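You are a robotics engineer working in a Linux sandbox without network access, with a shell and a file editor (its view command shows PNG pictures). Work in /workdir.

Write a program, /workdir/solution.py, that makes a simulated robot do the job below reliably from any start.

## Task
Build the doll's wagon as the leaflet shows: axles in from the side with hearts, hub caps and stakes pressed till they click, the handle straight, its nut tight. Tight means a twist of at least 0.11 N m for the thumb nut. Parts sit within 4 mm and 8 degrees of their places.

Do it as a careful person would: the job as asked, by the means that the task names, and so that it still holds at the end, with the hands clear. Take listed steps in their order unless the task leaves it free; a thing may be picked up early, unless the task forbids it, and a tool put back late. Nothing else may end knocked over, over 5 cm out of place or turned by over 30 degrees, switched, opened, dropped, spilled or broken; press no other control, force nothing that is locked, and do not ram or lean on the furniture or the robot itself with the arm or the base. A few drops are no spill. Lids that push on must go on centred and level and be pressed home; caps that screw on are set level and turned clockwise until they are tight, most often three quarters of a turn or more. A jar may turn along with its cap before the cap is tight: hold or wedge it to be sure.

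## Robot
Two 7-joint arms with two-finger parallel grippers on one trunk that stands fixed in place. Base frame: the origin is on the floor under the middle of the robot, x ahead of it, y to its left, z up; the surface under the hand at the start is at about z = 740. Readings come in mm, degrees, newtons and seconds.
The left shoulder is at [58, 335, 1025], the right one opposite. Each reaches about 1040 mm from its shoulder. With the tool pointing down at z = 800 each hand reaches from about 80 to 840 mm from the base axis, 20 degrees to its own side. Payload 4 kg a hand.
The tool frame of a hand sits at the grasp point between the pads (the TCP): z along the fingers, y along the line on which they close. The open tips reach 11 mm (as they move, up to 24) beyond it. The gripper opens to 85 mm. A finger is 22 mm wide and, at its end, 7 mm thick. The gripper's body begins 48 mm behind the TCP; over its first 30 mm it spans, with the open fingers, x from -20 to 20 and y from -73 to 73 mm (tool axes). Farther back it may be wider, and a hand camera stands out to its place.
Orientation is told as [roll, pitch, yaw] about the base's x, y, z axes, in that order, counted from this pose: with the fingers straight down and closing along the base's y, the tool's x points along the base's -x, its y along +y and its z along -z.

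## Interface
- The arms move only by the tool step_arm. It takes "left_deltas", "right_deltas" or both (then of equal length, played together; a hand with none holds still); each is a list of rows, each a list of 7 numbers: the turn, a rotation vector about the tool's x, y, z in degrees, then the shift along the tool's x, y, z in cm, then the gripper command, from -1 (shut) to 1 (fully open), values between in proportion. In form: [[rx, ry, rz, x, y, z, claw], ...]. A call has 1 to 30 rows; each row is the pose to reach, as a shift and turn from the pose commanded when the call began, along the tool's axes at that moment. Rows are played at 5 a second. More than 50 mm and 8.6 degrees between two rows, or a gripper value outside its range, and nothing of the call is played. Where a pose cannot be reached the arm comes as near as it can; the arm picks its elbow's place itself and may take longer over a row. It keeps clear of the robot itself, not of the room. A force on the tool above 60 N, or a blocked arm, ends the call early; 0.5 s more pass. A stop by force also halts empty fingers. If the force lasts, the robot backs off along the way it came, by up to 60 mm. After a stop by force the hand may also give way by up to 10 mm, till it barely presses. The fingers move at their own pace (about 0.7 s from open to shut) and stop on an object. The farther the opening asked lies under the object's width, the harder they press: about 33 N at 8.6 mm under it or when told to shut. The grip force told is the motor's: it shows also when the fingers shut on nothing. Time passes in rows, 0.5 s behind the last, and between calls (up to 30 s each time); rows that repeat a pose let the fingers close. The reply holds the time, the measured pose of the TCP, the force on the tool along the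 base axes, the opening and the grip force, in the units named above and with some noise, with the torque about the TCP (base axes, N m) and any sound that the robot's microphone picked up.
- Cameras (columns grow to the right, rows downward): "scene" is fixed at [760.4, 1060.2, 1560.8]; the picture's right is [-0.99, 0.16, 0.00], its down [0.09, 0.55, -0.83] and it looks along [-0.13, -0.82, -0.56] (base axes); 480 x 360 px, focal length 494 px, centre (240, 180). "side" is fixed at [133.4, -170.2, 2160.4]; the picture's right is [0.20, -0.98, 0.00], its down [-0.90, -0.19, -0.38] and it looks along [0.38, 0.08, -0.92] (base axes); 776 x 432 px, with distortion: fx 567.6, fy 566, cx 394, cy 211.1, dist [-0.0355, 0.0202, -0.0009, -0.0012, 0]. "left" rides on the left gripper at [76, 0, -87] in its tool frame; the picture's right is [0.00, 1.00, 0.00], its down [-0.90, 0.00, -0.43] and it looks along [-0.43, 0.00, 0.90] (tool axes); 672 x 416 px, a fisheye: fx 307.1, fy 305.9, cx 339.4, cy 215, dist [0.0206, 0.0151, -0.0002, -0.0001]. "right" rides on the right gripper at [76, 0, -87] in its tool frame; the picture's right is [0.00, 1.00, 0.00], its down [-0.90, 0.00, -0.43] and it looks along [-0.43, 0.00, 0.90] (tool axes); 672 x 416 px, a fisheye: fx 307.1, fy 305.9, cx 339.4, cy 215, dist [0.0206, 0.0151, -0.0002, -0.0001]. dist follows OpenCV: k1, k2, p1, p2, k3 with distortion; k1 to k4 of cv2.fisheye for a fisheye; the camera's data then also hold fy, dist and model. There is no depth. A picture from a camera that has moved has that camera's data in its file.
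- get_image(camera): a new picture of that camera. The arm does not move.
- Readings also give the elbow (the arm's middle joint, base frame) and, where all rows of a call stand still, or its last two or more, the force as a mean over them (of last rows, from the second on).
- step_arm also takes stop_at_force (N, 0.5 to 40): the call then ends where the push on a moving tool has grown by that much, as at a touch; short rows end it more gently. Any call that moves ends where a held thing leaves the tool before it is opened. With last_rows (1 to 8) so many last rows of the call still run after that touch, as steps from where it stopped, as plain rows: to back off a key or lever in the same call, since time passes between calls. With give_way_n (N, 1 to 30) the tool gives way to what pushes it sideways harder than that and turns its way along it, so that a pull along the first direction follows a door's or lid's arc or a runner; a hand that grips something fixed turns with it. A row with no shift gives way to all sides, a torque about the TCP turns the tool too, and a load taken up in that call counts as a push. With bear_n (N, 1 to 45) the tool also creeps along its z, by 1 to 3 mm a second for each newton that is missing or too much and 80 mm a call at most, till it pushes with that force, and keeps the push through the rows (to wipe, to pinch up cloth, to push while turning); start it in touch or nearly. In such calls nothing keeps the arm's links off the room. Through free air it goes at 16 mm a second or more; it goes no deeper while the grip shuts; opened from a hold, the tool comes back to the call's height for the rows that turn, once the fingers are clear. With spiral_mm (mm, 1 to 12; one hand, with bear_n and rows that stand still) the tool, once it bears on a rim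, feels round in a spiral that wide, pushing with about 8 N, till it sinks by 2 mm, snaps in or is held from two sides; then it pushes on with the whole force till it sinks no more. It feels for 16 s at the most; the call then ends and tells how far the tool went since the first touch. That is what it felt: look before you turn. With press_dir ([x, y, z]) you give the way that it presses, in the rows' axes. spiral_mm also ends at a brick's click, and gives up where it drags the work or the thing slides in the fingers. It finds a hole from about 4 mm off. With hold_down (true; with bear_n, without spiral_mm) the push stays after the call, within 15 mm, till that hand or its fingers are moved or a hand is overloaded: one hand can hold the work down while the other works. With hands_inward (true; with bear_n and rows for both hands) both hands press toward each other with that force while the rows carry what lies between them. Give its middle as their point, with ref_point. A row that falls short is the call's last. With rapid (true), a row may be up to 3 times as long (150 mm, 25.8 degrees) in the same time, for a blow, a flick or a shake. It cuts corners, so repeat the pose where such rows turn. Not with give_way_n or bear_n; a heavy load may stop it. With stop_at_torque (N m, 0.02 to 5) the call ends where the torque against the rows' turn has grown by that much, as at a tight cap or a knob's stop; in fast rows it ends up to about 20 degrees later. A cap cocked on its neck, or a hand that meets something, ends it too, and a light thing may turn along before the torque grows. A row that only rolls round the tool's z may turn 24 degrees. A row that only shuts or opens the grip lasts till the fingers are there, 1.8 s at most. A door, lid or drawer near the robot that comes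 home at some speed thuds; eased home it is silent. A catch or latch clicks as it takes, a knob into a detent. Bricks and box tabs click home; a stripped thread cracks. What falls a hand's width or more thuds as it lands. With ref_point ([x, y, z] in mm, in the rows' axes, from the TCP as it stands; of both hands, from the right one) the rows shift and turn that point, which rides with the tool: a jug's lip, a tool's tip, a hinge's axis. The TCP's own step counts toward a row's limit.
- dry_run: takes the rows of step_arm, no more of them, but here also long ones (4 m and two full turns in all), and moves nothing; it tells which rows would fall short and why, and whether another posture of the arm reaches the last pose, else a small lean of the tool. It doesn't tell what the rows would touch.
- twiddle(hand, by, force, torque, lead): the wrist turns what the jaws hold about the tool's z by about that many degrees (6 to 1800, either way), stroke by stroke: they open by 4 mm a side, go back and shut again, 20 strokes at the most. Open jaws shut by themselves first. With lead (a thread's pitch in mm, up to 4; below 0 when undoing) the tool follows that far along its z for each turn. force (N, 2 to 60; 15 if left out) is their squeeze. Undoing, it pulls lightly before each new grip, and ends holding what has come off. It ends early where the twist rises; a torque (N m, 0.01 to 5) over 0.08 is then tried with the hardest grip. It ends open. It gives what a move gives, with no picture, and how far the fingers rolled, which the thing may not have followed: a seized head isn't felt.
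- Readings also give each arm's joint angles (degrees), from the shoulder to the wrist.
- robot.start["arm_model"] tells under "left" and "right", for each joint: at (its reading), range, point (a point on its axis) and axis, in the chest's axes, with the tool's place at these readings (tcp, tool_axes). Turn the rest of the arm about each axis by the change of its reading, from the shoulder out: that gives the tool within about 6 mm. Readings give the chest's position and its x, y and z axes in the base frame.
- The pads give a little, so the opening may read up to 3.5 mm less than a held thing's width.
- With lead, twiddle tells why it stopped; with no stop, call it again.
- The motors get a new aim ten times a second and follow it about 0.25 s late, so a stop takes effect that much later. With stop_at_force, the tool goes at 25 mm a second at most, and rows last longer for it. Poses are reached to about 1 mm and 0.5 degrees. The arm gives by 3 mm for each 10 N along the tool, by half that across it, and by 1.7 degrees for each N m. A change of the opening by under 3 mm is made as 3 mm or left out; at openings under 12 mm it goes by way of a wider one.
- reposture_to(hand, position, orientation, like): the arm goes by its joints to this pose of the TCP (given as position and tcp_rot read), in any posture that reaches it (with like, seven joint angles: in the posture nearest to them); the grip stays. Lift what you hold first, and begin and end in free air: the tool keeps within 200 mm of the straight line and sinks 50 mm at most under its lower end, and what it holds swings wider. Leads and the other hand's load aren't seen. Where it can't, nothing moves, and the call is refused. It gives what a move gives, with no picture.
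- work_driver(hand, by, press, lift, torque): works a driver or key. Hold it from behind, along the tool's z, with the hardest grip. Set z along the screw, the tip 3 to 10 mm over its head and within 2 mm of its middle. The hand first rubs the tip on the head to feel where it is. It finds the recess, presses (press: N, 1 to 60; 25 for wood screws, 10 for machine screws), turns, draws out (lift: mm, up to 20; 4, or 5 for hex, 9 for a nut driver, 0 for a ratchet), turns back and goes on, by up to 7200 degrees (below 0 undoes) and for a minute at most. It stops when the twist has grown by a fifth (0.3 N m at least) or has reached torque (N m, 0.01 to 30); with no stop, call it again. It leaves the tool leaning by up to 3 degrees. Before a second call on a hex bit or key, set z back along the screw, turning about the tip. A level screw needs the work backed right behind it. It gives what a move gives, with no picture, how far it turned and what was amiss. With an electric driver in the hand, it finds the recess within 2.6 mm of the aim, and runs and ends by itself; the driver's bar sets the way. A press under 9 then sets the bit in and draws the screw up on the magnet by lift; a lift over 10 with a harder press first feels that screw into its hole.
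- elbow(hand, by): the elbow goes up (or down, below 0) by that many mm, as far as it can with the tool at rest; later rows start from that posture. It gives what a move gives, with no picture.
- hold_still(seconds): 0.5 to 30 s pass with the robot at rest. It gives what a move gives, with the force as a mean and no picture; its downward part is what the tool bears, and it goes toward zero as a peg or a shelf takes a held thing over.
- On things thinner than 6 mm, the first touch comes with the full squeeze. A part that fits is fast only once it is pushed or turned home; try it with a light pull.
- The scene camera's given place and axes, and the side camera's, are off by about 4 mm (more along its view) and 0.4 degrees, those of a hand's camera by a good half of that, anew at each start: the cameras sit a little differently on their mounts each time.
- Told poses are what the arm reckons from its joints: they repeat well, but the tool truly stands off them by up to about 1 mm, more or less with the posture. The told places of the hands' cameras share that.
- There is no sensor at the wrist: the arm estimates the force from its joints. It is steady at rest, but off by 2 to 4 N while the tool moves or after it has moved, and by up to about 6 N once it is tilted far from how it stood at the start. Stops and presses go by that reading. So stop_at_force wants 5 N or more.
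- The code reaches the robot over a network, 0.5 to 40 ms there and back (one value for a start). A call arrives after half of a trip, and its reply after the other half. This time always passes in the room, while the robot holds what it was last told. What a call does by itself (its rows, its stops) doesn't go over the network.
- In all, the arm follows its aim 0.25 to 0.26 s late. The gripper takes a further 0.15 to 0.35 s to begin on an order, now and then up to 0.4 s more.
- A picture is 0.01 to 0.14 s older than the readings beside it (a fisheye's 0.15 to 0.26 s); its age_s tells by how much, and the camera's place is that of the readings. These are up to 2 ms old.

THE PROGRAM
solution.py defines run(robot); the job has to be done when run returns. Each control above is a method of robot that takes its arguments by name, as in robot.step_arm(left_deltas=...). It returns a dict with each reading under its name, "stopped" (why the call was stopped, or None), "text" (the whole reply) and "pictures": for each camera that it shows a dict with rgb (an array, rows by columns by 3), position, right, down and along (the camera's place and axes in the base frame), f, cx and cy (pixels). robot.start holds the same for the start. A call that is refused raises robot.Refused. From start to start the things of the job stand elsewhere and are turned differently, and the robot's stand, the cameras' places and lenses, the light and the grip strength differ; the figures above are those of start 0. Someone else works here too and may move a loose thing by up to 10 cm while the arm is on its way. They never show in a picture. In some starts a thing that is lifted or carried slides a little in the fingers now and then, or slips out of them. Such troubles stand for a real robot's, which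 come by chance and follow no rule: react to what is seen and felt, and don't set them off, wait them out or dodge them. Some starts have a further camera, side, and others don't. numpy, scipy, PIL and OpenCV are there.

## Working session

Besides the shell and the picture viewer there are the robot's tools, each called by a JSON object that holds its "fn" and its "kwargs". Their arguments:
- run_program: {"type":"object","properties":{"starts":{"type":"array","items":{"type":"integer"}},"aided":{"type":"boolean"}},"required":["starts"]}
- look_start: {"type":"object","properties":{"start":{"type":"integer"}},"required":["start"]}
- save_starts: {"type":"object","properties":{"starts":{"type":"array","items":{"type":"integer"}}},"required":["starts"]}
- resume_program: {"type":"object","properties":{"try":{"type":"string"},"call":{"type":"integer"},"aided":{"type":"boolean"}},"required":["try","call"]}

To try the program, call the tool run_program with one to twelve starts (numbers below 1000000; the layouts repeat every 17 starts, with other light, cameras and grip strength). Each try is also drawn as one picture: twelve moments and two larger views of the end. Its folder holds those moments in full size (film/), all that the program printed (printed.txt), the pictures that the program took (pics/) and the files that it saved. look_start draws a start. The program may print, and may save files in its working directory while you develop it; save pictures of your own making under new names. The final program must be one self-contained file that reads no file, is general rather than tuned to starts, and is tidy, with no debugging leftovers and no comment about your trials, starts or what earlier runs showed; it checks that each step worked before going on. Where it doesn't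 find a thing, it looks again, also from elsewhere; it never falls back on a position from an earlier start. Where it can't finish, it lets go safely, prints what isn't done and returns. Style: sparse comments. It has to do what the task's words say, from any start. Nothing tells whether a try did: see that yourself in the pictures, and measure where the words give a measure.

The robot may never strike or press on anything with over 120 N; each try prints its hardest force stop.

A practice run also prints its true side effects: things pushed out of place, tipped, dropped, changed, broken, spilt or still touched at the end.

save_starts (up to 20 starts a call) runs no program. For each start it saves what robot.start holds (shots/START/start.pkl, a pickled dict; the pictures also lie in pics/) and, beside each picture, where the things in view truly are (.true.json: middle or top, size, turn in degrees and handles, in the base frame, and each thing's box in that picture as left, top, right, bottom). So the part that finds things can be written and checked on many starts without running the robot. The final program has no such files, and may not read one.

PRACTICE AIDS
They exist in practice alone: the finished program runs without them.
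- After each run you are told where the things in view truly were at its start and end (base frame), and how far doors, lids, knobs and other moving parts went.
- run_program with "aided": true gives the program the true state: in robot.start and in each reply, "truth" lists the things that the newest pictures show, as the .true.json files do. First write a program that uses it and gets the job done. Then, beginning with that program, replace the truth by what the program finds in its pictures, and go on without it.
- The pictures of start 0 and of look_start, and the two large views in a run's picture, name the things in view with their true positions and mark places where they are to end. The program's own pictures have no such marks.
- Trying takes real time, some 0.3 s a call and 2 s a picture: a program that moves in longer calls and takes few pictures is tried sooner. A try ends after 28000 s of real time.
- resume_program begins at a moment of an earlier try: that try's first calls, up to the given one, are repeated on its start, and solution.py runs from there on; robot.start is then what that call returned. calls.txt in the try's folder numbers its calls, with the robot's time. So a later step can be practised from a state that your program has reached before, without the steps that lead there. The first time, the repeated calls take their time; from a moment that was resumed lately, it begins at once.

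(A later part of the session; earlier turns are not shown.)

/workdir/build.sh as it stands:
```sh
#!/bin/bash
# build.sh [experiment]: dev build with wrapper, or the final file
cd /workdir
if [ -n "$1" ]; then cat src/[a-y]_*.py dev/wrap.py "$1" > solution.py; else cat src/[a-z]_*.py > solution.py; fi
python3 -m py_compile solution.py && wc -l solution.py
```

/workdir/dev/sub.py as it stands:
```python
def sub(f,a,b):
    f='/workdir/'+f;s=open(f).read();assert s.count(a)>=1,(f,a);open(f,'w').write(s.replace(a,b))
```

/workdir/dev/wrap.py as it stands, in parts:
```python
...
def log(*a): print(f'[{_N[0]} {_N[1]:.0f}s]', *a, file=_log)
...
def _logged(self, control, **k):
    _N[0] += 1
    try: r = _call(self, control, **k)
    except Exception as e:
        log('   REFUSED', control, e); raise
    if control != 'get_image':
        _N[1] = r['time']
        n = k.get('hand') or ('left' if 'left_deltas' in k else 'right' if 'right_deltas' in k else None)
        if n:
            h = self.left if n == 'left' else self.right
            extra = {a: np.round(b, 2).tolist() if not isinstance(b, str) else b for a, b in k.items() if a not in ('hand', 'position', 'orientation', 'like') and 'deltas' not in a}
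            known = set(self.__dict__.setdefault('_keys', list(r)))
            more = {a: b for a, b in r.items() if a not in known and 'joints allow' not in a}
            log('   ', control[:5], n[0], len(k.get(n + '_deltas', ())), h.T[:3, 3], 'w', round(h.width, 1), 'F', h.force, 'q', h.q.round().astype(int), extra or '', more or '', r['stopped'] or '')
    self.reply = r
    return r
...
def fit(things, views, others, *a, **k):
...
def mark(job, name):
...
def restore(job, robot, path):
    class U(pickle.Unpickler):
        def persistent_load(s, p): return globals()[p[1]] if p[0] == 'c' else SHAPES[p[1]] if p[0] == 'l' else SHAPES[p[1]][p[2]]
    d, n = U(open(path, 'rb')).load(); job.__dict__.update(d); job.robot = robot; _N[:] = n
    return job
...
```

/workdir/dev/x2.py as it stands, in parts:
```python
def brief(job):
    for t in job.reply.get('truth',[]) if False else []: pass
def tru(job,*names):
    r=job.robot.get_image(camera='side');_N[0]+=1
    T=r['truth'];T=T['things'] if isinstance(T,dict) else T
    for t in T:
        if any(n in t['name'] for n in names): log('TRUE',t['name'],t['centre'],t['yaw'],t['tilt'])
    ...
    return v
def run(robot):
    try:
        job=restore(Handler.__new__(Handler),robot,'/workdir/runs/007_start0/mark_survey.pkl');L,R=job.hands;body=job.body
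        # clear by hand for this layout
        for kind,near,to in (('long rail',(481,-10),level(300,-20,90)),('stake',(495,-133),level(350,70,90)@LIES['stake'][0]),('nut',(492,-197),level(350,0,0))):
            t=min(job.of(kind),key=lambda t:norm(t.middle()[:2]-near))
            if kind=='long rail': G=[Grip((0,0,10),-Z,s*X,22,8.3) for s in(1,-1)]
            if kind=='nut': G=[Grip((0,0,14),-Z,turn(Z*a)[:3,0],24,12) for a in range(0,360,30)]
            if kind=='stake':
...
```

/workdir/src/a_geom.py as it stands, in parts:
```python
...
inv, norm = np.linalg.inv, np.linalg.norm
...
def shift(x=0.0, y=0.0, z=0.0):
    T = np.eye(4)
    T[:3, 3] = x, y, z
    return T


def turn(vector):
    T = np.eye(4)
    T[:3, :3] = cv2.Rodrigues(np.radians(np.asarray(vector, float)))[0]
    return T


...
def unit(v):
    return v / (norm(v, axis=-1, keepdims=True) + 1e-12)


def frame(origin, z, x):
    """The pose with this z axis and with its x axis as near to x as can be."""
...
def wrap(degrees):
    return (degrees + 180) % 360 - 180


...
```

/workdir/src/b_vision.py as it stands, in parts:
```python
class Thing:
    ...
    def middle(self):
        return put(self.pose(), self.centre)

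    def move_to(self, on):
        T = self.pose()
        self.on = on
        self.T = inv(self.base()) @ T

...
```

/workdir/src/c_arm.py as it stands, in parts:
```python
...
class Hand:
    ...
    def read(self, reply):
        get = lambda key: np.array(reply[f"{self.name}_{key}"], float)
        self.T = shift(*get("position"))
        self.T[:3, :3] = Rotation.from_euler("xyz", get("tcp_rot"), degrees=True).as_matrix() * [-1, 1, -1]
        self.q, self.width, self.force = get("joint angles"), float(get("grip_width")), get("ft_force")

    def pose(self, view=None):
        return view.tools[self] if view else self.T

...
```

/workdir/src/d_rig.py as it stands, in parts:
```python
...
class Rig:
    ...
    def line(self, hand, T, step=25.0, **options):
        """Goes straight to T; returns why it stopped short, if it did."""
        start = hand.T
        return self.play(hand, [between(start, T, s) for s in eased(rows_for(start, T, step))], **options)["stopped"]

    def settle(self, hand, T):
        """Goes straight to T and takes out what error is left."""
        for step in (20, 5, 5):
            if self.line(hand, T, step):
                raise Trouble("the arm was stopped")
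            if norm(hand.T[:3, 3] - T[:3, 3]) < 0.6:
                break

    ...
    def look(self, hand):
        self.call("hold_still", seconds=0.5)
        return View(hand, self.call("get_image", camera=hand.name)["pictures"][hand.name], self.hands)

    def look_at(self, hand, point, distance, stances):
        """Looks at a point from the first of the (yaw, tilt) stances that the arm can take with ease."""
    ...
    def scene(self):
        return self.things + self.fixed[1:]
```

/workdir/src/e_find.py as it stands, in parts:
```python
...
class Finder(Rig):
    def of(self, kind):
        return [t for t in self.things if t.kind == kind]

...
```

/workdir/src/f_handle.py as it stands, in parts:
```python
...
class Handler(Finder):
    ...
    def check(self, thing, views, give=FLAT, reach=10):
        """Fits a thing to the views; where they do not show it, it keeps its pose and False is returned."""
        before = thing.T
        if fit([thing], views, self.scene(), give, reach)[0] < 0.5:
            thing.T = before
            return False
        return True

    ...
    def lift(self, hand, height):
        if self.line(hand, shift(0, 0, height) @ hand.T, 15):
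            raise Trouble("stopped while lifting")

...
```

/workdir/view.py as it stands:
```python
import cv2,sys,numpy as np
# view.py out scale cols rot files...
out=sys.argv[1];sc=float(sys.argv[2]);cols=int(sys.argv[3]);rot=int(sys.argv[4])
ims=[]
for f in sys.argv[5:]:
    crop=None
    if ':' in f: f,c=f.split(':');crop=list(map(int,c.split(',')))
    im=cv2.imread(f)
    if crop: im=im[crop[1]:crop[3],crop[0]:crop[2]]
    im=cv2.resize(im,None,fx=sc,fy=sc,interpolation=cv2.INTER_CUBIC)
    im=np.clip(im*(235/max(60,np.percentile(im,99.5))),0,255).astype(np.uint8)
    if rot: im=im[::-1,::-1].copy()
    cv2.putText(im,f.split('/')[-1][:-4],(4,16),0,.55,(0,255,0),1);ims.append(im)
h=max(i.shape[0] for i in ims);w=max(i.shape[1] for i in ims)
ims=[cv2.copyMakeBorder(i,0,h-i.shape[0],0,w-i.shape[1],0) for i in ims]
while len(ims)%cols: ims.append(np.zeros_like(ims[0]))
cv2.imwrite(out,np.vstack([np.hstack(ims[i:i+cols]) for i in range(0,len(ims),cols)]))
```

```bash
cd /workdir && python3 - <<'EOF'
exec(open('dev/sub.py').read())
sub('dev/wrap.py',"'joints allow' not in a}","'joints allow' not in a and 'mean force' not in a}")
EOF
sed -e "s/{'left_mean force[^}]*}//" runs/009*/log.txt | sed -n '22,200p' | sed -e 's/ q \[[^]]*\]//' -e 's/  */ /g' | cut -c1-170
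```

```text
[84 156s] step_ r 5 [ 486.4 -135. 802.4] w 30.8 F [-0.2 -1.2 1.4] 
[85 157s] step_ r 4 [ 486.4 -135. 802.5] w 30.8 F [-0.2 -1.2 1.3] 
[86 159s] step_ r 4 [ 486.7 -134.8 801.6] w 30.8 F [ 0.2 -0.6 1.4] 
[87 161s] step_ r 7 [ 486.5 -135.7 766.1] w 30.8 F [-0.7 -0.2 1.7] {'stop_at_force': 12} 
[88 162s] step_ r 3 [ 487. -136.2 766.7] w 16.3 F [-1.5 -0.1 0.4] 
[89 164s] step_ r 7 [ 487.4 -136.2 817. ] w 16.3 F [-0.1 0.1 -1.2] 
[91 165s] fit#30 stake on right q=0.82 moved [0.7 0.1 1.8] [ 0.1 -1.6 -0.6] at [ 496.4 -134.9 795.8]
[92 169s] step_ r 18 [349.5 79.8 811.7] w 16.3 F [ 1.3 -1.6 0. ] 
[93 171s] repos r 0 [350.3 79.3 810.7] w 16.3 F [-1.2 -2. -1.3] 
[94 173s] step_ r 5 [350. 79.3 774.5] w 16.3 F [ 0.3 -0.1 1.2] 
[95 175s] step_ r 6 [349.6 78.8 765.2] w 16.3 F [ 0.2 -1.4 1.2] {'stop_at_force': 8} 
[96 176s] step_ r 3 [349.6 78.8 765.2] w 31.3 F [ 0.2 -1.3 1.1] 
[97 178s] step_ r 6 [349.9 80.6 831.2] w 31.3 F [ 0.5 0.3 -2.2] 
[99 179s] fit#31 stake on - q=0.95 moved [-0.5 -3. 0. ] [ 0. -0. 0.7] at [349.5 67.1 747.5]
[100 181s] step_ r 3 [349.7 80.7 830.6] w 55.3 F [ 0.5 0.4 -2.2] 
[101 184s] step_ r 12 [ 492.2 -196.5 831.3] w 55.3 F [-0.8 1. -0.7] 
[103 185s] fit#32 nut on - q=0.80 moved [ 0.3 -0.5 0. ] [ 0. 0. -3.1] at [ 492.8 -197.1 747.1]
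[104 186s] step_ r 3 [ 492.2 -196.5 831.2] w 38.1 F [-0.9 1.2 -0.6] 
[105 188s] step_ r 5 [ 492.9 -197.6 800.5] w 38.1 F [ 0.8 -1.5 0.2] 
[106 189s] step_ r 4 [ 493.1 -196.7 801.3] w 38.1 F [ 0.4 -1.8 0. ] 
[107 191s] step_ r 7 [ 491.8 -196.9 765.8] w 38.1 F [ 0.4 -0.9 1.9] {'stop_at_force': 12} 
[108 193s] step_ r 3 [ 492.9 -197.3 766.1] w 24.8 F [-0.3 -0.2 0.7] 
[109 195s] step_ r 7 [ 492.5 -197.3 816.7] w 24.8 F [-0.2 -0.7 -2.7] 
[111 196s] fit#33 nut on right q=0.77 moved [ 1.3 0.5 -1. ] [ 0.2 -4. -0. ] at [ 492.3 -198.4 798.2]
[112 199s] step_ r 11 [351.4 0.1 809.7] w 24.8 F [ 1.4 -1.8 0.6] 
[113 200s] step_ r 5 [350.3 0.1 774. ] w 24.8 F [ 1.3 -0.5 0.8] 
[114 202s] step_ r 6 [349.8 -0.4 765.9] w 24.8 F [ 1. -0.8 2.2] {'stop_at_force': 8} 
[115 203s] step_ r 3 [349.8 -0.5 765.1] w 38.1 F [ 1.6 -1.2 1.7] 
[116 205s] step_ r 6 [350.5 -0.1 831.3] w 38.1 F [-1.2 -0.4 -2.4] 
[118 206s] fit#34 nut on - q=0.79 moved [-0.1 -0.1 0. ] [-0. 0. -0.9] at [349.9 -0.1 747.1]
[119 208s] step_ r 3 [350.1 -0.4 830.6] w 54.7 F [-1.4 -0.4 -2.3] 
[120 211s] step_ r 13 [ 618.3 -164.1 855.5] w 54.7 F [-1.3 0.7 0.3] 
[121 213s] repos r 0 [ 619.3 -162.8 855.3] w 54.7 F [-0.7 -0.5 0. ] 
[123 214s] fit#35 body on - q=0.89 moved [ 0.2 -0.2 -0. ] [-0. 0. -0.1] at [613.9 -65.2 768.1]
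[124 215s] step_ r 3 [ 619.2 -163. 855.1] w 42.0 F [-0.9 -0.6 -0.2] 
[125 217s] step_ r 5 [ 619.3 -162.7 825.7] w 42.0 F [-1.1 -0.1 1.4] 
[126 219s] step_ r 7 [ 619. -162.9 790.3] w 42.0 F [ 0.5 -1.4 1.6] {'stop_at_force': 12} 
[127 220s] step_ r 3 [ 618.9 -162.9 790.3] w 21.9 F [-0.4 -0.9 1.1] 
[128 222s] step_ r 8 [ 618.8 -163.4 850.3] w 21.9 F [-0.2 0.4 -5. ] 
[130 223s] fit#36 body on right q=0.74 moved [-0.1 0.3 -1.2] [ 0.2 -0.1 0.1] at [613.6 -65.9 828.7]
[131 227s] step_ r 12 [ 528.7 -156.6 843.3] w 21.9 F [-0.1 -0.5 -2.6] 
[132 230s] step_ r 12 [ 437.6 -148.7 834.4] w 21.9 F [ 0.9 -0.9 -3.7] 
[133 231s] repos r 0 [ 437.9 -149.7 834.6] w 21.9 F [-2.2 -1.3 -2.5] 
[134 233s] step_ r 5 [ 438.3 -150.1 798.1] w 21.9 F [-0.3 -0.7 -0.1] 
[135 235s] step_ r 6 [ 438.1 -149.2 793.8] w 21.9 F [ 0.4 -1.2 -1.4] {'stop_at_force': 8} {'stopped in row 6 (right hand)': "the force on the tool changed by as much as w
[136 236s] step_ r 3 [ 438.1 -149.2 793.8] w 50.3 F [ 0.9 -0.8 1. ] 
[137 238s] step_ r 6 [ 438.1 -149.3 858.8] w 50.3 F [ 0.2 -1. -1.4] 
[139 239s] fit#37 body on - q=0.91 moved [0.2 0.7 0. ] [ 0. -0. 0.1] at [ 536.2 -149.3 767.9]
[140 239s] TRUE doll wagon body [536.0, -149.0, 768.0] 0.0 180
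[140 239s] TRUE corner stake [659.0, 120.0, 748.0] -23.0 98
[140 239s] TRUE corner stake [350.0, 67.0, 748.0] 179.0 98
[140 239s] MARK A real 50
[141 241s] step_ l 3 [398.9 360.2 999.3] w 55.3 F [-0.2 0.3 1. ] 
[142 245s] step_ l 16 [545.4 314.1 938.2] w 55.3 F [-0.1 0.8 0. ] 
[143 248s] step_ l 15 [657.4 265.1 840.1] w 55.3 F [0.9 1.8 1.6] 
[144 251s] repos l 0 [657. 264. 840.4] w 55.3 F [-1. 1.4 -0.2] 
[146 252s] fit#38 axle on - q=0.97 moved [-0.1 0.6 -0. ] [-0. -0. 0.] at [657. 260.2 761. ]
[147 254s] step_ l 3 [656.9 264.1 840.6] w 20.4 F [-1. 1.4 -0.1] 
[148 255s] step_ l 5 [657. 257.3 811.8] w 20.4 F [-0.8 1.1 0. ] 
[149 257s] step_ l 7 [658.5 248.3 777.1] w 20.4 F [-1.5 0.8 1. ] {'stop_at_force': 12} 
[150 259s] step_ l 3 [658.3 248.4 778.1] w 5.6 F [-1.4 1.1 1.2] 
[151 261s] step_ l 8 [657.8 248.7 838.1] w 5.6 F [0.2 2.2 0. ] 
[153 262s] fit#39 axle on left q=0.79 moved [-0.1 0.2 -0.3] [-0.1 -0.5 0.3] at [656.5 260.5 820.7]
[154 267s] step_ l 22 [393.6 138.4 890.3] w 5.6 F [-0.2 1.8 0. ] 
[155 272s] repos l 0 [393.7 138.7 891.1] w 5.6 F [-0.7 0.7 1.5] 
[156 274s] step_ l 6 [392.9 138.2 830.8] w 5.6 F [-0.1 0.7 1.2] 
[157 275s] step_ l 5 [393.8 138.7 791.5] w 5.6 F [-0.3 0.2 0.2] 
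[159 276s] fit#40 wheel on - q=0.91 moved [ 0. 0. -2.1] [ 0. -0.7 0. ] at [491. 167.5 771.9]
[159 276s] MARK thread real 65
[160 278s] step_ l 5 [414.1 144.5 788.9] w 5.6 F [-0.4 0.8 -0.1] 
[161 281s] step_ l 13 [459.7 158. 789.6] w 6.0 F [-1.9 0.8 0.8] {'stop_at_force': 7} 
[161 281s] thread None
[163 282s] fit#41 wheel on - q=0.05 moved [ 1.9 0.4 -0. ] [ 0.2 -0. 0.9] at [492.9 167.9 771.9]
[164 284s] step_ l 8 [458.9 158.7 859.7] w 6.0 F [-0.6 1.2 0.5] 
[166 285s] fit#42 wheel on axle q=0.00 moved [0. 0. 0.] [-0. 0. 0.] at [490.4 167.9 841.7]
[167 285s] TRUE wagon axle [448.0, 155.0, 840.0] -44.0 85
[167 285s] TRUE wagon wheel [485.0, 247.0, 774.0] -65.0 90
[167 285s] TRUE wagon wheel [524.0, 178.0, 845.0] -71.0 107
[167 285s] TRUE wagon axle [701.0, 264.0, 761.0] -174.0 90
[167 285s] TRUE wagon wheel [535.0, 272.0, 774.0] -65.0 90
[167 285s] TRUE wagon wheel [570.0, 199.0, 774.0] -65.0 90
[167 285s] MARK threaded real 72
[168 287s] step_ r 3 [ 438. -149.6 858.7] w 55.6 F [-0.6 0.4 1.1] 
[169 289s] step_ r 9 [ 438.2 -213.2 857.7] w 55.6 F [-0.6 -0.2 0.1] 
[171 290s] fit#43 body on - q=0.87 moved [ 0.2 -0.1 -0. ] [-0. -0. -0.1] at [ 536.4 -149.4 767.9]
[172 292s] step_ r 3 [ 438.2 -213.3 857.7] w 42.3 F [-0.8 0. 0.2] 
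[173 293s] step_ r 5 [ 438. -197. 831.6] w 42.3 F [-0.7 -1. -0.3] 
[174 295s] step_ r 4 [ 438.7 -198.3 831.9] w 42.3 F [ 0.1 -0.7 -0.2] 
[175 297s] step_ r 7 [ 437.7 -180.4 801.4] w 42.3 F [-1. -1. 0.2] {'stop_at_force': 12} 
[176 298s] step_ r 3 [ 437.6 -180.5 801.4] w 21.9 F [-1.6 -1. 0.6] 
[177 302s] step_ l 13 [448.7 75.5 849.8] w 6.0 F [-0.5 1.8 -0.2] 
[178 306s] repos l 0 [448.7 76.4 850.1] w 6.0 F [-0.4 1.8 1.2] 
[179 309s] step_ l 12 [438.5 0.4 840.7] w 6.0 F [-1.4 1.8 0.8] 
[180 311s] repos l 0 [438.6 0.2 840.7] w 6.0 F [-1.1 1.3 1. ] 
[181 312s] step_ l 5 [438.3 -4.1 801.4] w 6.0 F [-0.9 1.6 0.5] 
[182 314s] step_ l 4 [438.1 -5.2 801. ] w 6.0 F [-0.9 1.6 0.5] 
[183 315s] step_ l 4 [438.8 -4.5 801.4] w 6.0 F [-0.3 1.8 0.2] 
[185 316s] fit#44 body on - q=0.56 moved [-0.2 -0.3 -0. ] [0. 0. 1.6] at [ 536.2 -149.8 767.9]
[185 316s] fit#45 axle on left q=0.68 moved [-0.1 0.2 0.5] [-0. 3.3 0. ] at [438.5 7.5 783.8]
[185 316s] fit#46 wheel on axle q=0.00 moved [0. 0. 0.] [-0. 0. 0.] at [439.2 -37.3 783.6]
[185 316s] MARK insert real 92
[186 318s] step_ l 4 [434.9 -23.8 800.7] w 6.0 F [-0.6 2.3 0.7] 
[187 319s] step_ l 11 [435.7 -28.7 801.1] w 6.0 F [-0.7 2.1 0.8] {'stop_at_force': 7} {'stopped in row 5 (left hand)': "the force on the tool changed by as much as was as
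[187 319s] insert stopped in row 5 (left hand): the force on the tool changed by as much as was asked; the commanded pose now lies on the row's line, as far along as the 
[190 320s] TRUE doll wagon body [537.0, -153.0, 768.0] 0.0 180
[190 320s] TRUE wagon axle [436.0, -17.0, 781.0] -146.0 84
[190 320s] TRUE wagon wheel [485.0, 247.0, 774.0] -65.0 90
[190 320s] TRUE wagon wheel [437.0, -91.0, 788.0] 180.0 90
[190 320s] TRUE wagon axle [701.0, 264.0, 761.0] -174.0 90
[190 320s] TRUE wagon wheel [535.0, 272.0, 774.0] -65.0 90
[190 320s] TRUE wagon wheel [570.0, 199.0, 774.0] -65.0 90
[190 320s] MARK inserted real 96
```

View /workdir/runs/009_start0/film.png

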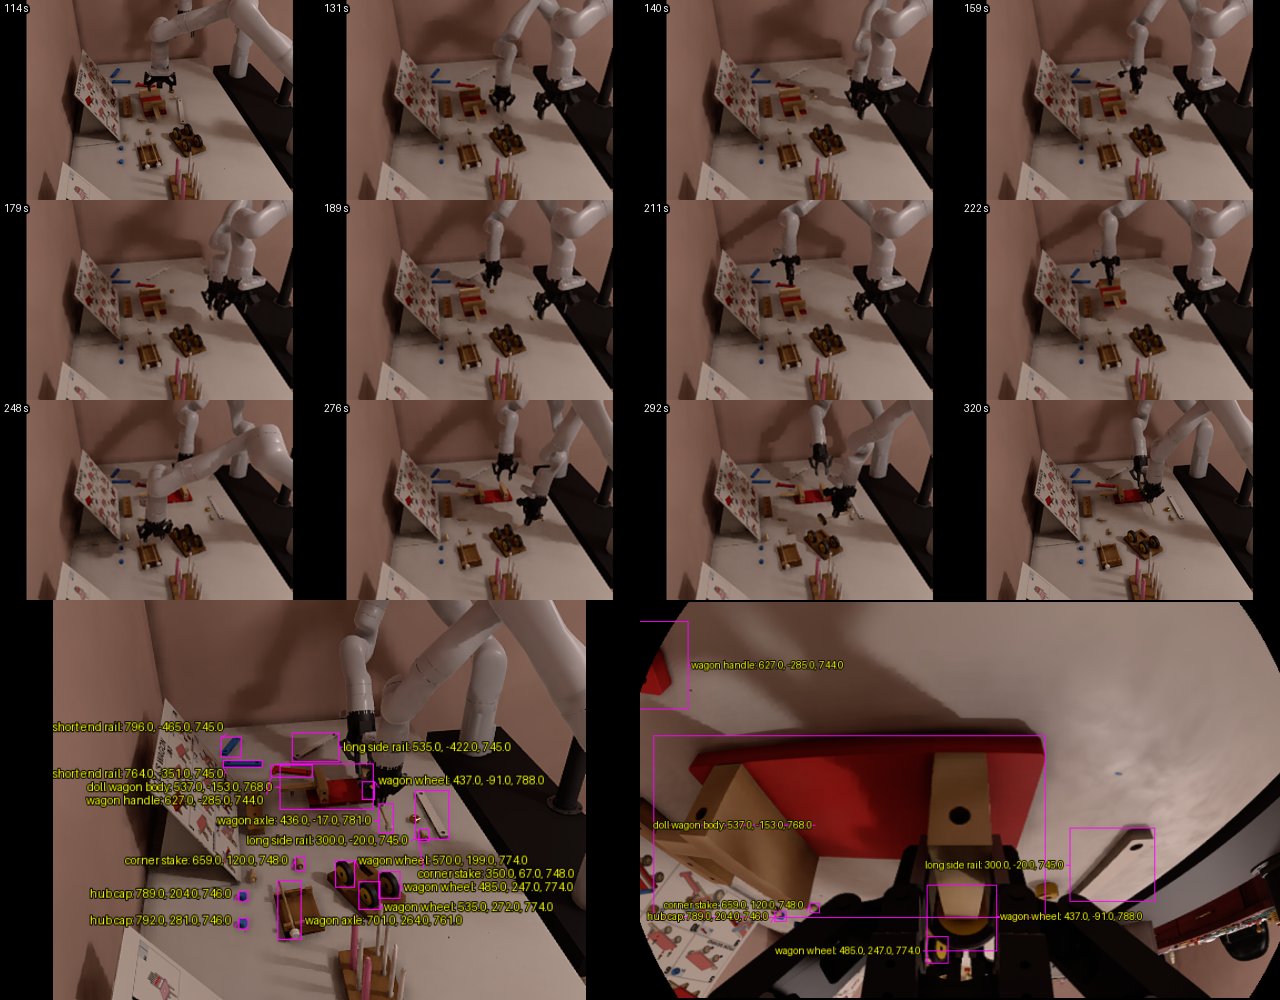

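```bash
cd /workdir && ls runs/009*/fits | tr '\n' ' '; python3 view.py v/a.png 0.7 2 0 runs/009*/fits/039_0.jpg runs/009*/fits/040_0.jpg runs/009*/fits/041_0.jpg runs/009*/fits/045_0.jpg
```

```text
026_0.jpg 027_0.jpg 028_0.jpg 029_0.jpg 030_0.jpg 031_0.jpg 032_0.jpg 033_0.jpg 034_0.jpg 035_0.jpg 036_0.jpg 037_0.jpg 038_0.jpg 039_0.jpg 040_0.jpg 041_0.jpg 042_0.jpg 043_0.jpg 044_0.jpg 045_0.jpg 046_0.jpg 
```

View /workdir/v/a.png

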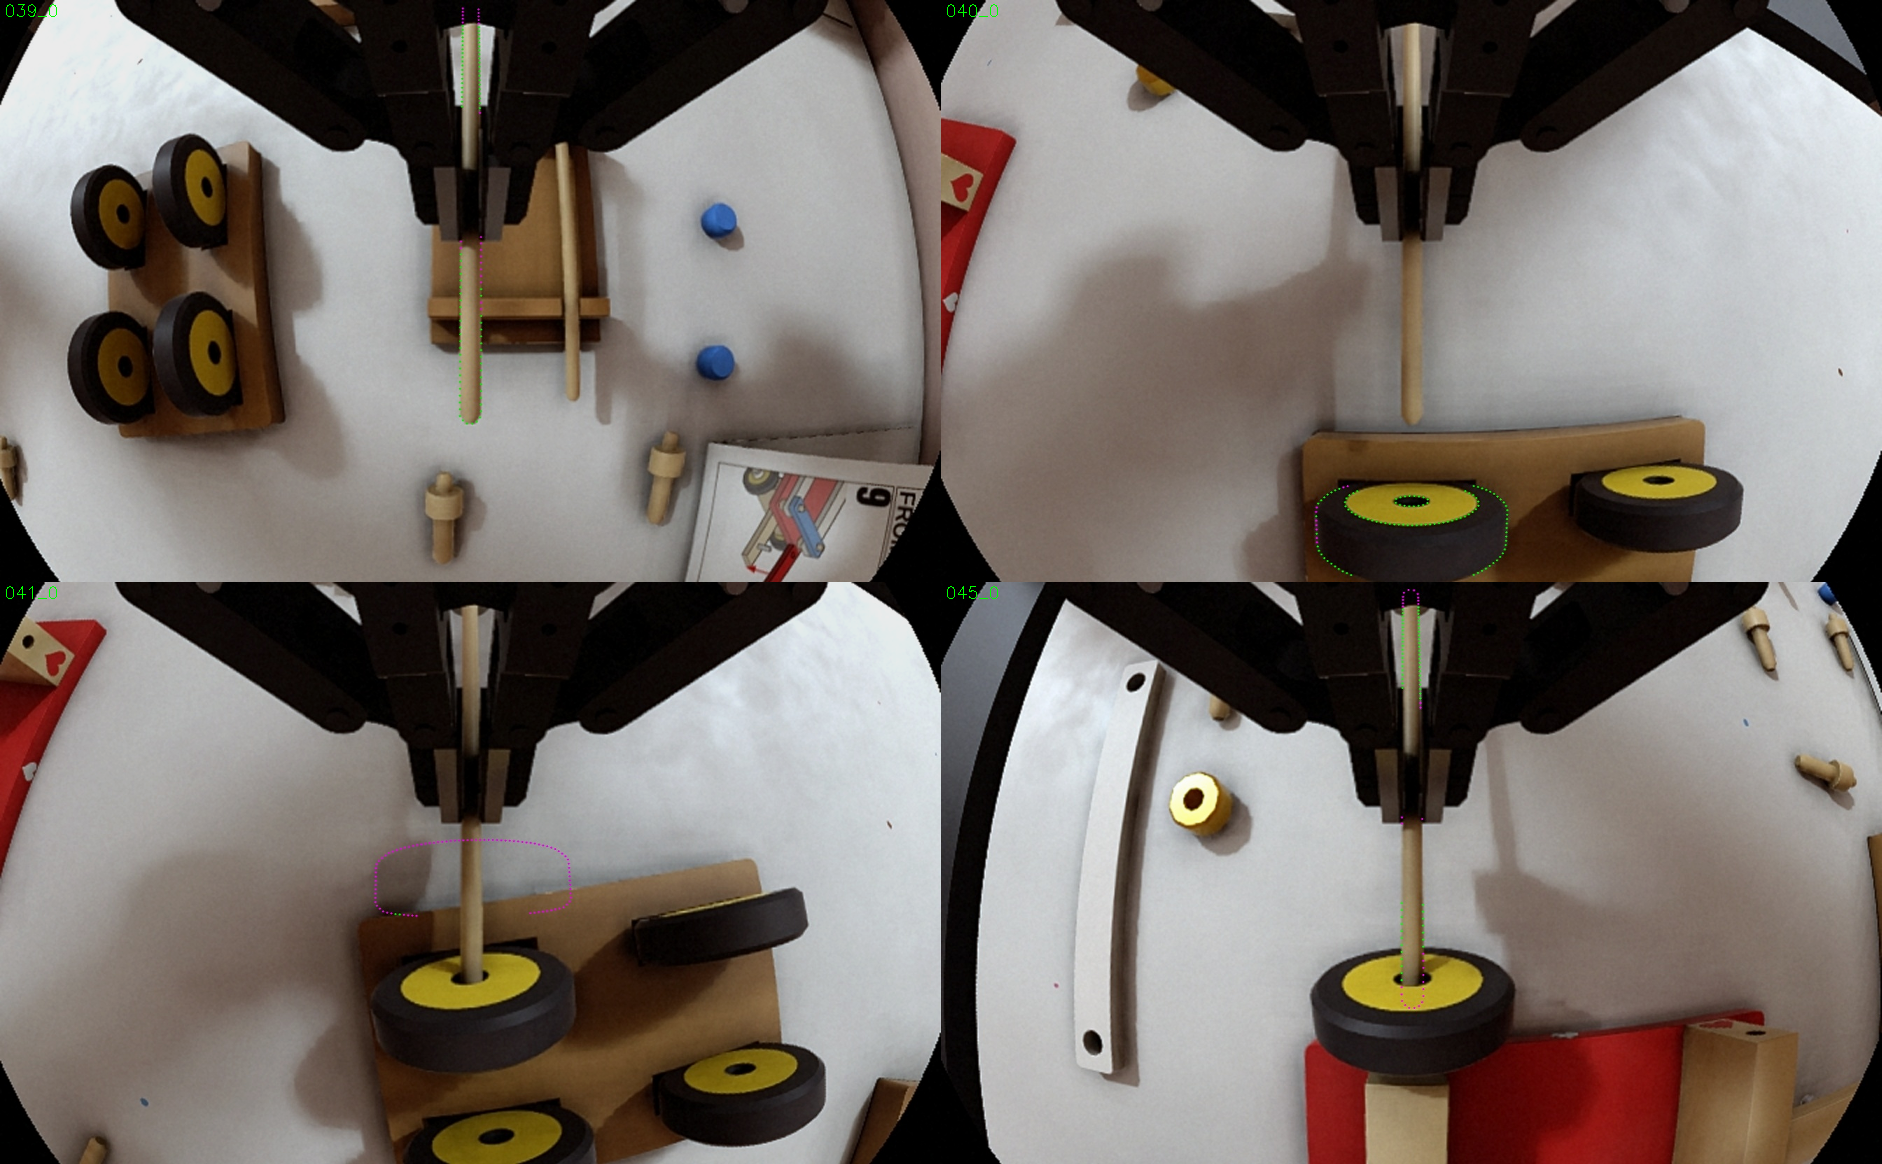

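```bash
cd /workdir && python3 - <<'EOF'
s=open('dev/x2.py').read()
head=s[:s.index('def run(')].replace("def brief(job):\n    for t in job.reply.get('truth',[]) if False else []: pass\n","")
open('dev/wrap.py','a').write(head)
EOF
cat > dev/x3.py <<'EOF'
def run(robot):
    try:
        job=restore(Handler.__new__(Handler),robot,'/workdir/runs/009_start0/mark_thread.pkl');L,R=job.hands;body=job.body
        axle=job.of('axle')[0];wheel=min(job.of('wheel'),key=lambda t:norm(t.middle()[:2]-(491,168)))
        wheel.T=shift(0,0,774-wheel.T[2,3])@wheel.T;L.busy=True
        job.check(wheel,[job.look(L)],(5,5,0.1,1,1,5))
        def target(gap,up=0):
            n=wheel.pose()[:3,2];n=unit(n*[1,1,0])*np.sign(n[0]);up=Z*up
            P=frame(wheel.middle()-n*(7+gap)+up,n,-Z);A=frame((0,0,0),axle.T[:3,2],Z);A[:3,3]=axle.T[:3,3]
            return P@inv(A)
        job.settle(L,target(6,1));tru(job,'axle')
        v=job.look_at(R,wheel.middle()-(20,0,0),200,[(y,t) for t in (45,35,25) for y in (-90,-70,-110)])
        for t in (axle,wheel):
            T=t.T;fit([t],[v],job.scene(),(3,3,3,5,5,5));t.T=T
        log('thread',job.line(L,target(-40,1),5,stop_at_force=7));v=job.look(L);job.check(wheel,[v],(5,5,0.1,3,3,5));tru(job,'wheel','axle')
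        v=job.look(R)
        for t in (axle,wheel):
            T=t.T;fit([t],[v],job.scene(),(3,3,3,5,5,5));t.T=T
        wheel.move_to(axle);job.lift(L,40);v=job.look(L);job.check(wheel,[v],(2,2,8,3,3,0));tru(job,'wheel','axle')
        v=job.look(R)
        for t in (axle,wheel):
            T=t.T;fit([t],[v],job.scene(),(3,3,3,5,5,5));t.T=T
        mark(job,'threaded')
    except Exception: print(traceback.format_exc()[-600:])
EOF
./build.sh dev/x3.py
cat > lg <<'EOF'
#!/bin/bash
# lg run [pattern]: compact log
f=$(ls -d /workdir/runs/$1* | head -1)/log.txt
sed -e 's/ q \[[^]]*\]//' -e 's/  */ /g' -e "s/{'stopped in row[^}]*}//" -e 's/the force on the tool changed by as much as was asked.*/FORCE/' $f | grep -E "${2:-.}" | cut -c1-${3:-170}
EOF
chmod +x lg
```

```text
1061 solution.py
```

{"fn": "resume_program", "kwargs": {"try": "009_start0", "call": 159, "aided": true}}

```text
start 0: the program ran to its end; ended at 280 s after 5 calls; force stops 0; side effects: wg axle is still touched; picture: runs/010_start0/film.png
truly, at the start (base frame, mm): doll wagon body middle [614.0, -65.0, 768.0], turned 93.0 degrees; wagon axle middle [657.0, 260.0, 761.0], turned -174.0 degrees; wagon wheel middle [468.0, 244.0, 774.0], turned -74.0 degrees; wagon wheel middle [491.0, 168.0, 774.0], turned -74.0 degrees; wagon axle middle [701.0, 264.0, 761.0], turned -174.0 degrees; wagon wheel middle [522.0, 260.0, 774.0], turned -74.0 degrees; wagon wheel middle [544.0, 183.0, 774.0], turned -74.0 degrees; long side rail middle [481.0, -10.0, 745.0], turned 82.0 degrees; short end rail middle [764.0, -351.0, 745.0], turned 170.0 degrees; long side rail middle [535.0, -422.0, 745.0], turned 41.0 degrees; short end rail middle [796.0, -465.0, 745.0], turned 66.0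 degrees; wagon handle middle [627.0, -285.0, 744.0], turned -21.0 degrees; hub cap middle [792.0, 281.0, 746.0], turned -40.0 degrees; hub cap middle [789.0, 204.0, 746.0], turned 96.0 degrees; corner stake middle [659.0, 120.0, 748.0], turned -23.0 degrees; corner stake middle [495.0, -133.0, 748.0], turned -82.0 degrees
truly, at the end (base frame, mm): doll wagon body middle [536.0, -149.0, 768.0], turned 0.0 degrees; wagon axle middle [400.0, 141.0, 775.0], turned -73.0 degrees; wagon wheel middle [468.0, 244.0, 774.0], turned -74.0 degrees; wagon wheel middle [491.0, 168.0, 774.0], turned -74.0 degrees; wagon axle middle [701.0, 264.0, 761.0], turned -174.0 degrees; wagon wheel middle [522.0, 260.0, 774.0], turned -74.0 degrees; wagon wheel middle [544.0, 183.0, 774.0], turned -74.0 degrees; long side rail middle [300.0, -20.0, 745.0], turned 90.0 degrees; short end rail middle [764.0, -351.0, 745.0], turned 170.0 degrees; long side rail middle [535.0, -422.0, 745.0], turned 41.0 degrees; short end rail middle [796.0, -465.0, 745.0], turned 66.0 degrees; wagon handle middle [627.0, -285.0, 744.0], turned -21.0 degrees; hub cap middle [792.0, 281.0, 746.0], turned -40.0 degrees; hub cap middle [789.0, 204.0, 746.0], turned 96.0 degrees; corner stake middle [659.0, 120.0, 748.0], turned -23.0 degrees; corner stake middle [350.0, 67.0, 748.0], turned 179.0 degrees
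ck (most recent call last):
  File "solution.py", line 1051, in run
    T=t.T;fit([t],[v],job.scene(),(3,3,3,5,5,5));t.T=T
          ~~~^^^^^^^^^^^^^^^^^^^^^^^^^^^^^^^^^^^
  File "solution.py", line 996, in fit
    before = [t.T for t in things]; q = _fit(things, views, others, *a, **k); _N[2] += 1
                                        ~~~~^^^^^^^^^^^^^^^^^^^^^^^^^^^^^^^^
  File "solution.py", line 382, in fit
    marks = [(i, v, *v.edges(t, [p for o in others if o is not t for p in o.pieces(v)], width))
                     ^^^^^^^
AttributeError: 'NoneType' object has no attribute 'edges'
```

```bash
cd /workdir && python3 - <<'EOF'
exec(open('dev/sub.py').read())
sub('dev/x3.py',"200,[(y,t) for t in (45,35,25) for y in (-90,-70,-110)]","230,[(y,t) for t in (-35,-25,-15) for y in (90,110,130)]")
EOF
./build.sh dev/x3.py
```

```text
1061 solution.py
```

{"fn": "resume_program", "kwargs": {"try": "009_start0", "call": 159, "aided": true}}

```text
start 0: the program ran to its end; ended at 296 s after 22 calls; force stops 0; side effects: wg axle is still touched; picture: runs/011_start0/film.png
truly, at the start (base frame, mm): doll wagon body middle [614.0, -65.0, 768.0], turned 93.0 degrees; wagon axle middle [657.0, 260.0, 761.0], turned -174.0 degrees; wagon wheel middle [468.0, 244.0, 774.0], turned -74.0 degrees; wagon wheel middle [491.0, 168.0, 774.0], turned -74.0 degrees; wagon axle middle [701.0, 264.0, 761.0], turned -174.0 degrees; wagon wheel middle [522.0, 260.0, 774.0], turned -74.0 degrees; wagon wheel middle [544.0, 183.0, 774.0], turned -74.0 degrees; long side rail middle [481.0, -10.0, 745.0], turned 82.0 degrees; short end rail middle [764.0, -351.0, 745.0], turned 170.0 degrees; long side rail middle [535.0, -422.0, 745.0], turned 41.0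 degrees; short end rail middle [796.0, -465.0, 745.0], turned 66.0 degrees; wagon handle middle [627.0, -285.0, 744.0], turned -21.0 degrees; hub cap middle [792.0, 281.0, 746.0], turned -40.0 degrees; hub cap middle [789.0, 204.0, 746.0], turned 96.0 degrees; corner stake middle [659.0, 120.0, 748.0], turned -23.0 degrees; corner stake middle [495.0, -133.0, 748.0], turned -82.0 degrees
truly, at the end (base frame, mm): doll wagon body middle [536.0, -149.0, 768.0], turned 0.0 degrees; wagon axle middle [444.0, 153.0, 815.0], turned -73.0 degrees; wagon wheel middle [479.0, 244.0, 774.0], turned -65.0 degrees; wagon wheel middle [516.0, 174.0, 814.0], turned -70.0 degrees; wagon axle middle [701.0, 264.0, 761.0], turned -174.0 degrees; wagon wheel middle [529.0, 268.0, 774.0], turned -65.0 degrees; wagon wheel middle [563.0, 195.0, 774.0], turned -66.0 degrees; long side rail middle [300.0, -20.0, 745.0], turned 90.0 degrees; short end rail middle [764.0, -351.0, 745.0], turned 170.0 degrees; long side rail middle [535.0, -422.0, 745.0], turned 41.0 degrees; short end rail middle [796.0, -465.0, 745.0], turned 66.0 degrees; wagon handle middle [627.0, -285.0, 744.0], turned -21.0 degrees; hub cap middle [792.0, 281.0, 746.0], turned -40.0 degrees; hub cap middle [789.0, 204.0, 746.0], turned 96.0 degrees; corner stake middle [659.0, 120.0, 748.0], turned -23.0 degrees; corner stake middle [350.0, 67.0, 748.0], turned 179.0 degrees
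```

```bash
cd /workdir && ./lg 011; python3 view.py v/a.png 0.7 2 0 runs/011*/fits/04{2,4,5,7}_0.jpg
```

```text
[161 277s] fit#41 wheel on - q=0.86 moved [-0.8 -0.5 -0. ] [ 0.2 -0.5 0.1] at [490.3 167. 774. ]
[162 278s] step_ l 4 [411.5 144. 791.8] w 5.6 F [-0.7 1.1 -0.6] 
[163 280s] step_ l 4 [410.9 142.6 791.9] w 5.6 F [-0.3 2.1 0. ] 
[164 281s] step_ l 4 [411.4 144.1 793. ] w 5.6 F [ 0.3 1.8 -0.2] 
[165 281s] TRUE wagon axle [401.0, 141.0, 776.0] -74.0 90
[165 281s] TRUE wagon axle [701.0, 264.0, 761.0] -174.0 90
[166 284s] step_ r 11 [499.7 90.3 868.3] w 50.3 F [ 0.2 -0.1 -0.4] 
[167 286s] repos r 0 [498.4 89.3 870.1] w 50.3 F [ 0. -0.5 -1.7] 
[169 287s] fit#42 axle on left q=0.62 moved [ 1. -1.1 1.4] [1.1 1.4 2.1] at [400.6 142.4 774.6]
[169 287s] fit#43 wheel on - q=0.80 moved [ 0.2 -0. -0.5] [-0.4 1.6 0.8] at [490.4 167. 773.5]
[170 290s] step_ l 13 [453.8 155.3 792.1] w 5.6 F [-3.1 0.1 0.8] {'stop_at_force': 7} 
[170 290s] thread None
[172 291s] fit#44 wheel on - q=0.05 moved [-2.8 -1.6 0. ] [-0.1 0.6 -0.9] at [487.5 165.3 774. ]
[173 291s] TRUE wagon axle [443.0, 152.0, 775.0] -73.0 90
[173 291s] TRUE wagon wheel [479.0, 244.0, 774.0] -66.0 90
[173 291s] TRUE wagon wheel [515.0, 173.0, 775.0] -68.0 99
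[173 291s] TRUE wagon axle [701.0, 264.0, 761.0] -174.0 90
[173 291s] TRUE wagon wheel [529.0, 268.0, 774.0] -66.0 90
[173 291s] TRUE wagon wheel [562.0, 194.0, 774.0] -66.0 90
[175 292s] fit#45 axle on left q=0.54 moved [-0.1 -0.2 0.5] [1. 0.5 0.6] at [442.4 152.4 774.3]
[175 292s] fit#46 wheel on - q=0.11 moved [3. 0.7 0.3] [-1. 3.1 1.9] at [493.3 167.7 774.3]
[176 294s] step_ l 6 [455.1 156.1 831.9] w 5.6 F [ 0.1 0.7 -0.2] 
[178 295s] fit#47 wheel on axle q=0.00 moved [0. 0. 0.] [0. 0. 0.] at [491.5 167.6 814. ]
[179 295s] TRUE wagon axle [444.0, 153.0, 815.0] -73.0 90
[179 295s] TRUE wagon wheel [479.0, 244.0, 774.0] -65.0 90
[179 295s] TRUE wagon wheel [516.0, 174.0, 814.0] -70.0 90
[179 295s] TRUE wagon axle [701.0, 264.0, 761.0] -174.0 90
[179 295s] TRUE wagon wheel [529.0, 268.0, 774.0] -65.0 90
[179 295s] TRUE wagon wheel [563.0, 195.0, 774.0] -66.0 90
[181 296s] fit#48 axle on left q=0.60 moved [ 0.4 -1. 0.5] [-0.3 1.2 2. ] at [444. 153.8 814.4]
[181 296s] fit#49 wheel on axle q=0.35 moved [-3.9 2.1 1.5] [-2.5 -3.5 -0.3] at [492.4 170.1 817.9]
[181 296s] MARK threaded real 18
```

View /workdir/v/a.png

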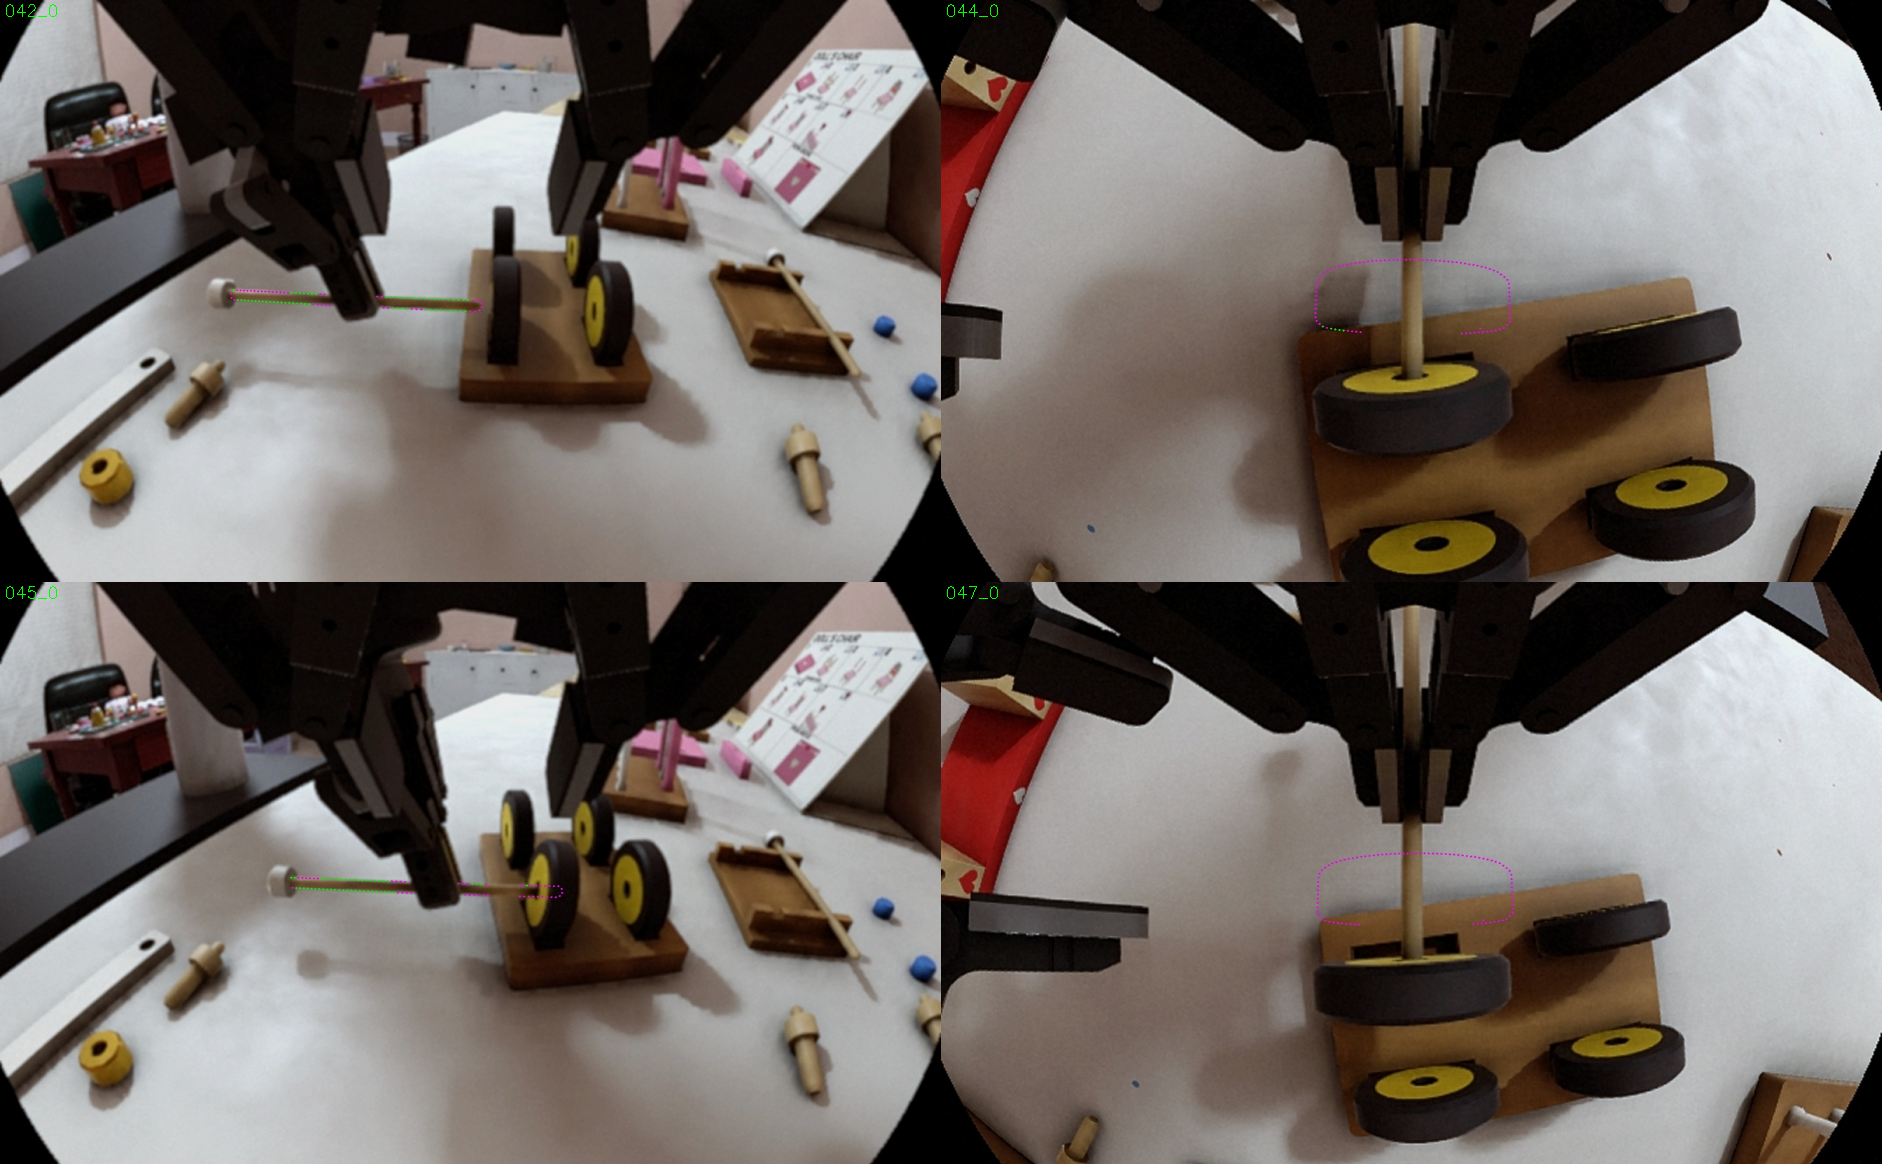

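```bash
cd /workdir && cat >> dev/wrap.py <<'EOF'
def peek(job,things,views,give=(3,3,3,5,5,5),reach=8):
    for t in things:
        T=t.T;fit([t],views,job.scene(),give,reach);t.T=T
def guarded(f):
    def run(robot):
        try: f(robot)
        except Exception: print(traceback.format_exc()[-500:]);log(traceback.format_exc())
    return run
def resume(robot,run,name,cls=None):
    cls=cls or Handler
    return restore(cls.__new__(cls),robot,glob.glob(f'/workdir/runs/{run}*/mark_{name}.pkl')[0])
EOF
cat > dev/x3.py <<'EOF'
@guarded
def run(robot):
        job=resume(robot,'009','thread');L,R=job.hands;body=job.body
        axle=job.of('axle')[0];wheel=min(job.of('wheel'),key=lambda t:norm(t.middle()[:2]-(491,168)))
        wheel.T=shift(0,0,774-wheel.T[2,3])@wheel.T;L.busy=True
        job.check(wheel,[job.look(L)],(5,5,0.1,1,1,5))
        def target(gap,up=0):
            n=wheel.pose()[:3,2];n=unit(n*[1,1,0])*np.sign(n[0]);up=Z*up
            P=frame(wheel.middle()-n*(7+gap)+up,n,-Z);A=frame((0,0,0),axle.T[:3,2],Z);A[:3,3]=axle.T[:3,3]
            return P@inv(A)
        job.settle(L,target(6,.5))
        log('thread',job.line(L,target(-17,.5),2,stop_at_force=7));tru(job,'wheel','axle')
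        wheel.on=axle;wheel.T=shift(0,0,-7)
        job.line(L,shift(0,0,25)@L.T@turn(Y*5),5);v=job.look(L);job.check(wheel,[v],(1,1,8,3,3,0));tru(job,'wheel')
        job.lift(L,60)
        for a in (15,10,10,10):
            job.line(L,L.T@turn(Y*a));v=job.look(L);tru(job,'wheel')
        job.line(L,L.T@turn(Y*-45));wheel.T=shift(0,0,-40);v=job.look(L);job.check(wheel,[v],(1,1,8,3,3,0),20);tru(job,'wheel','axle')
        mark(job,'threaded')
EOF
./build.sh dev/x3.py
```

```text
1067 solution.py
```

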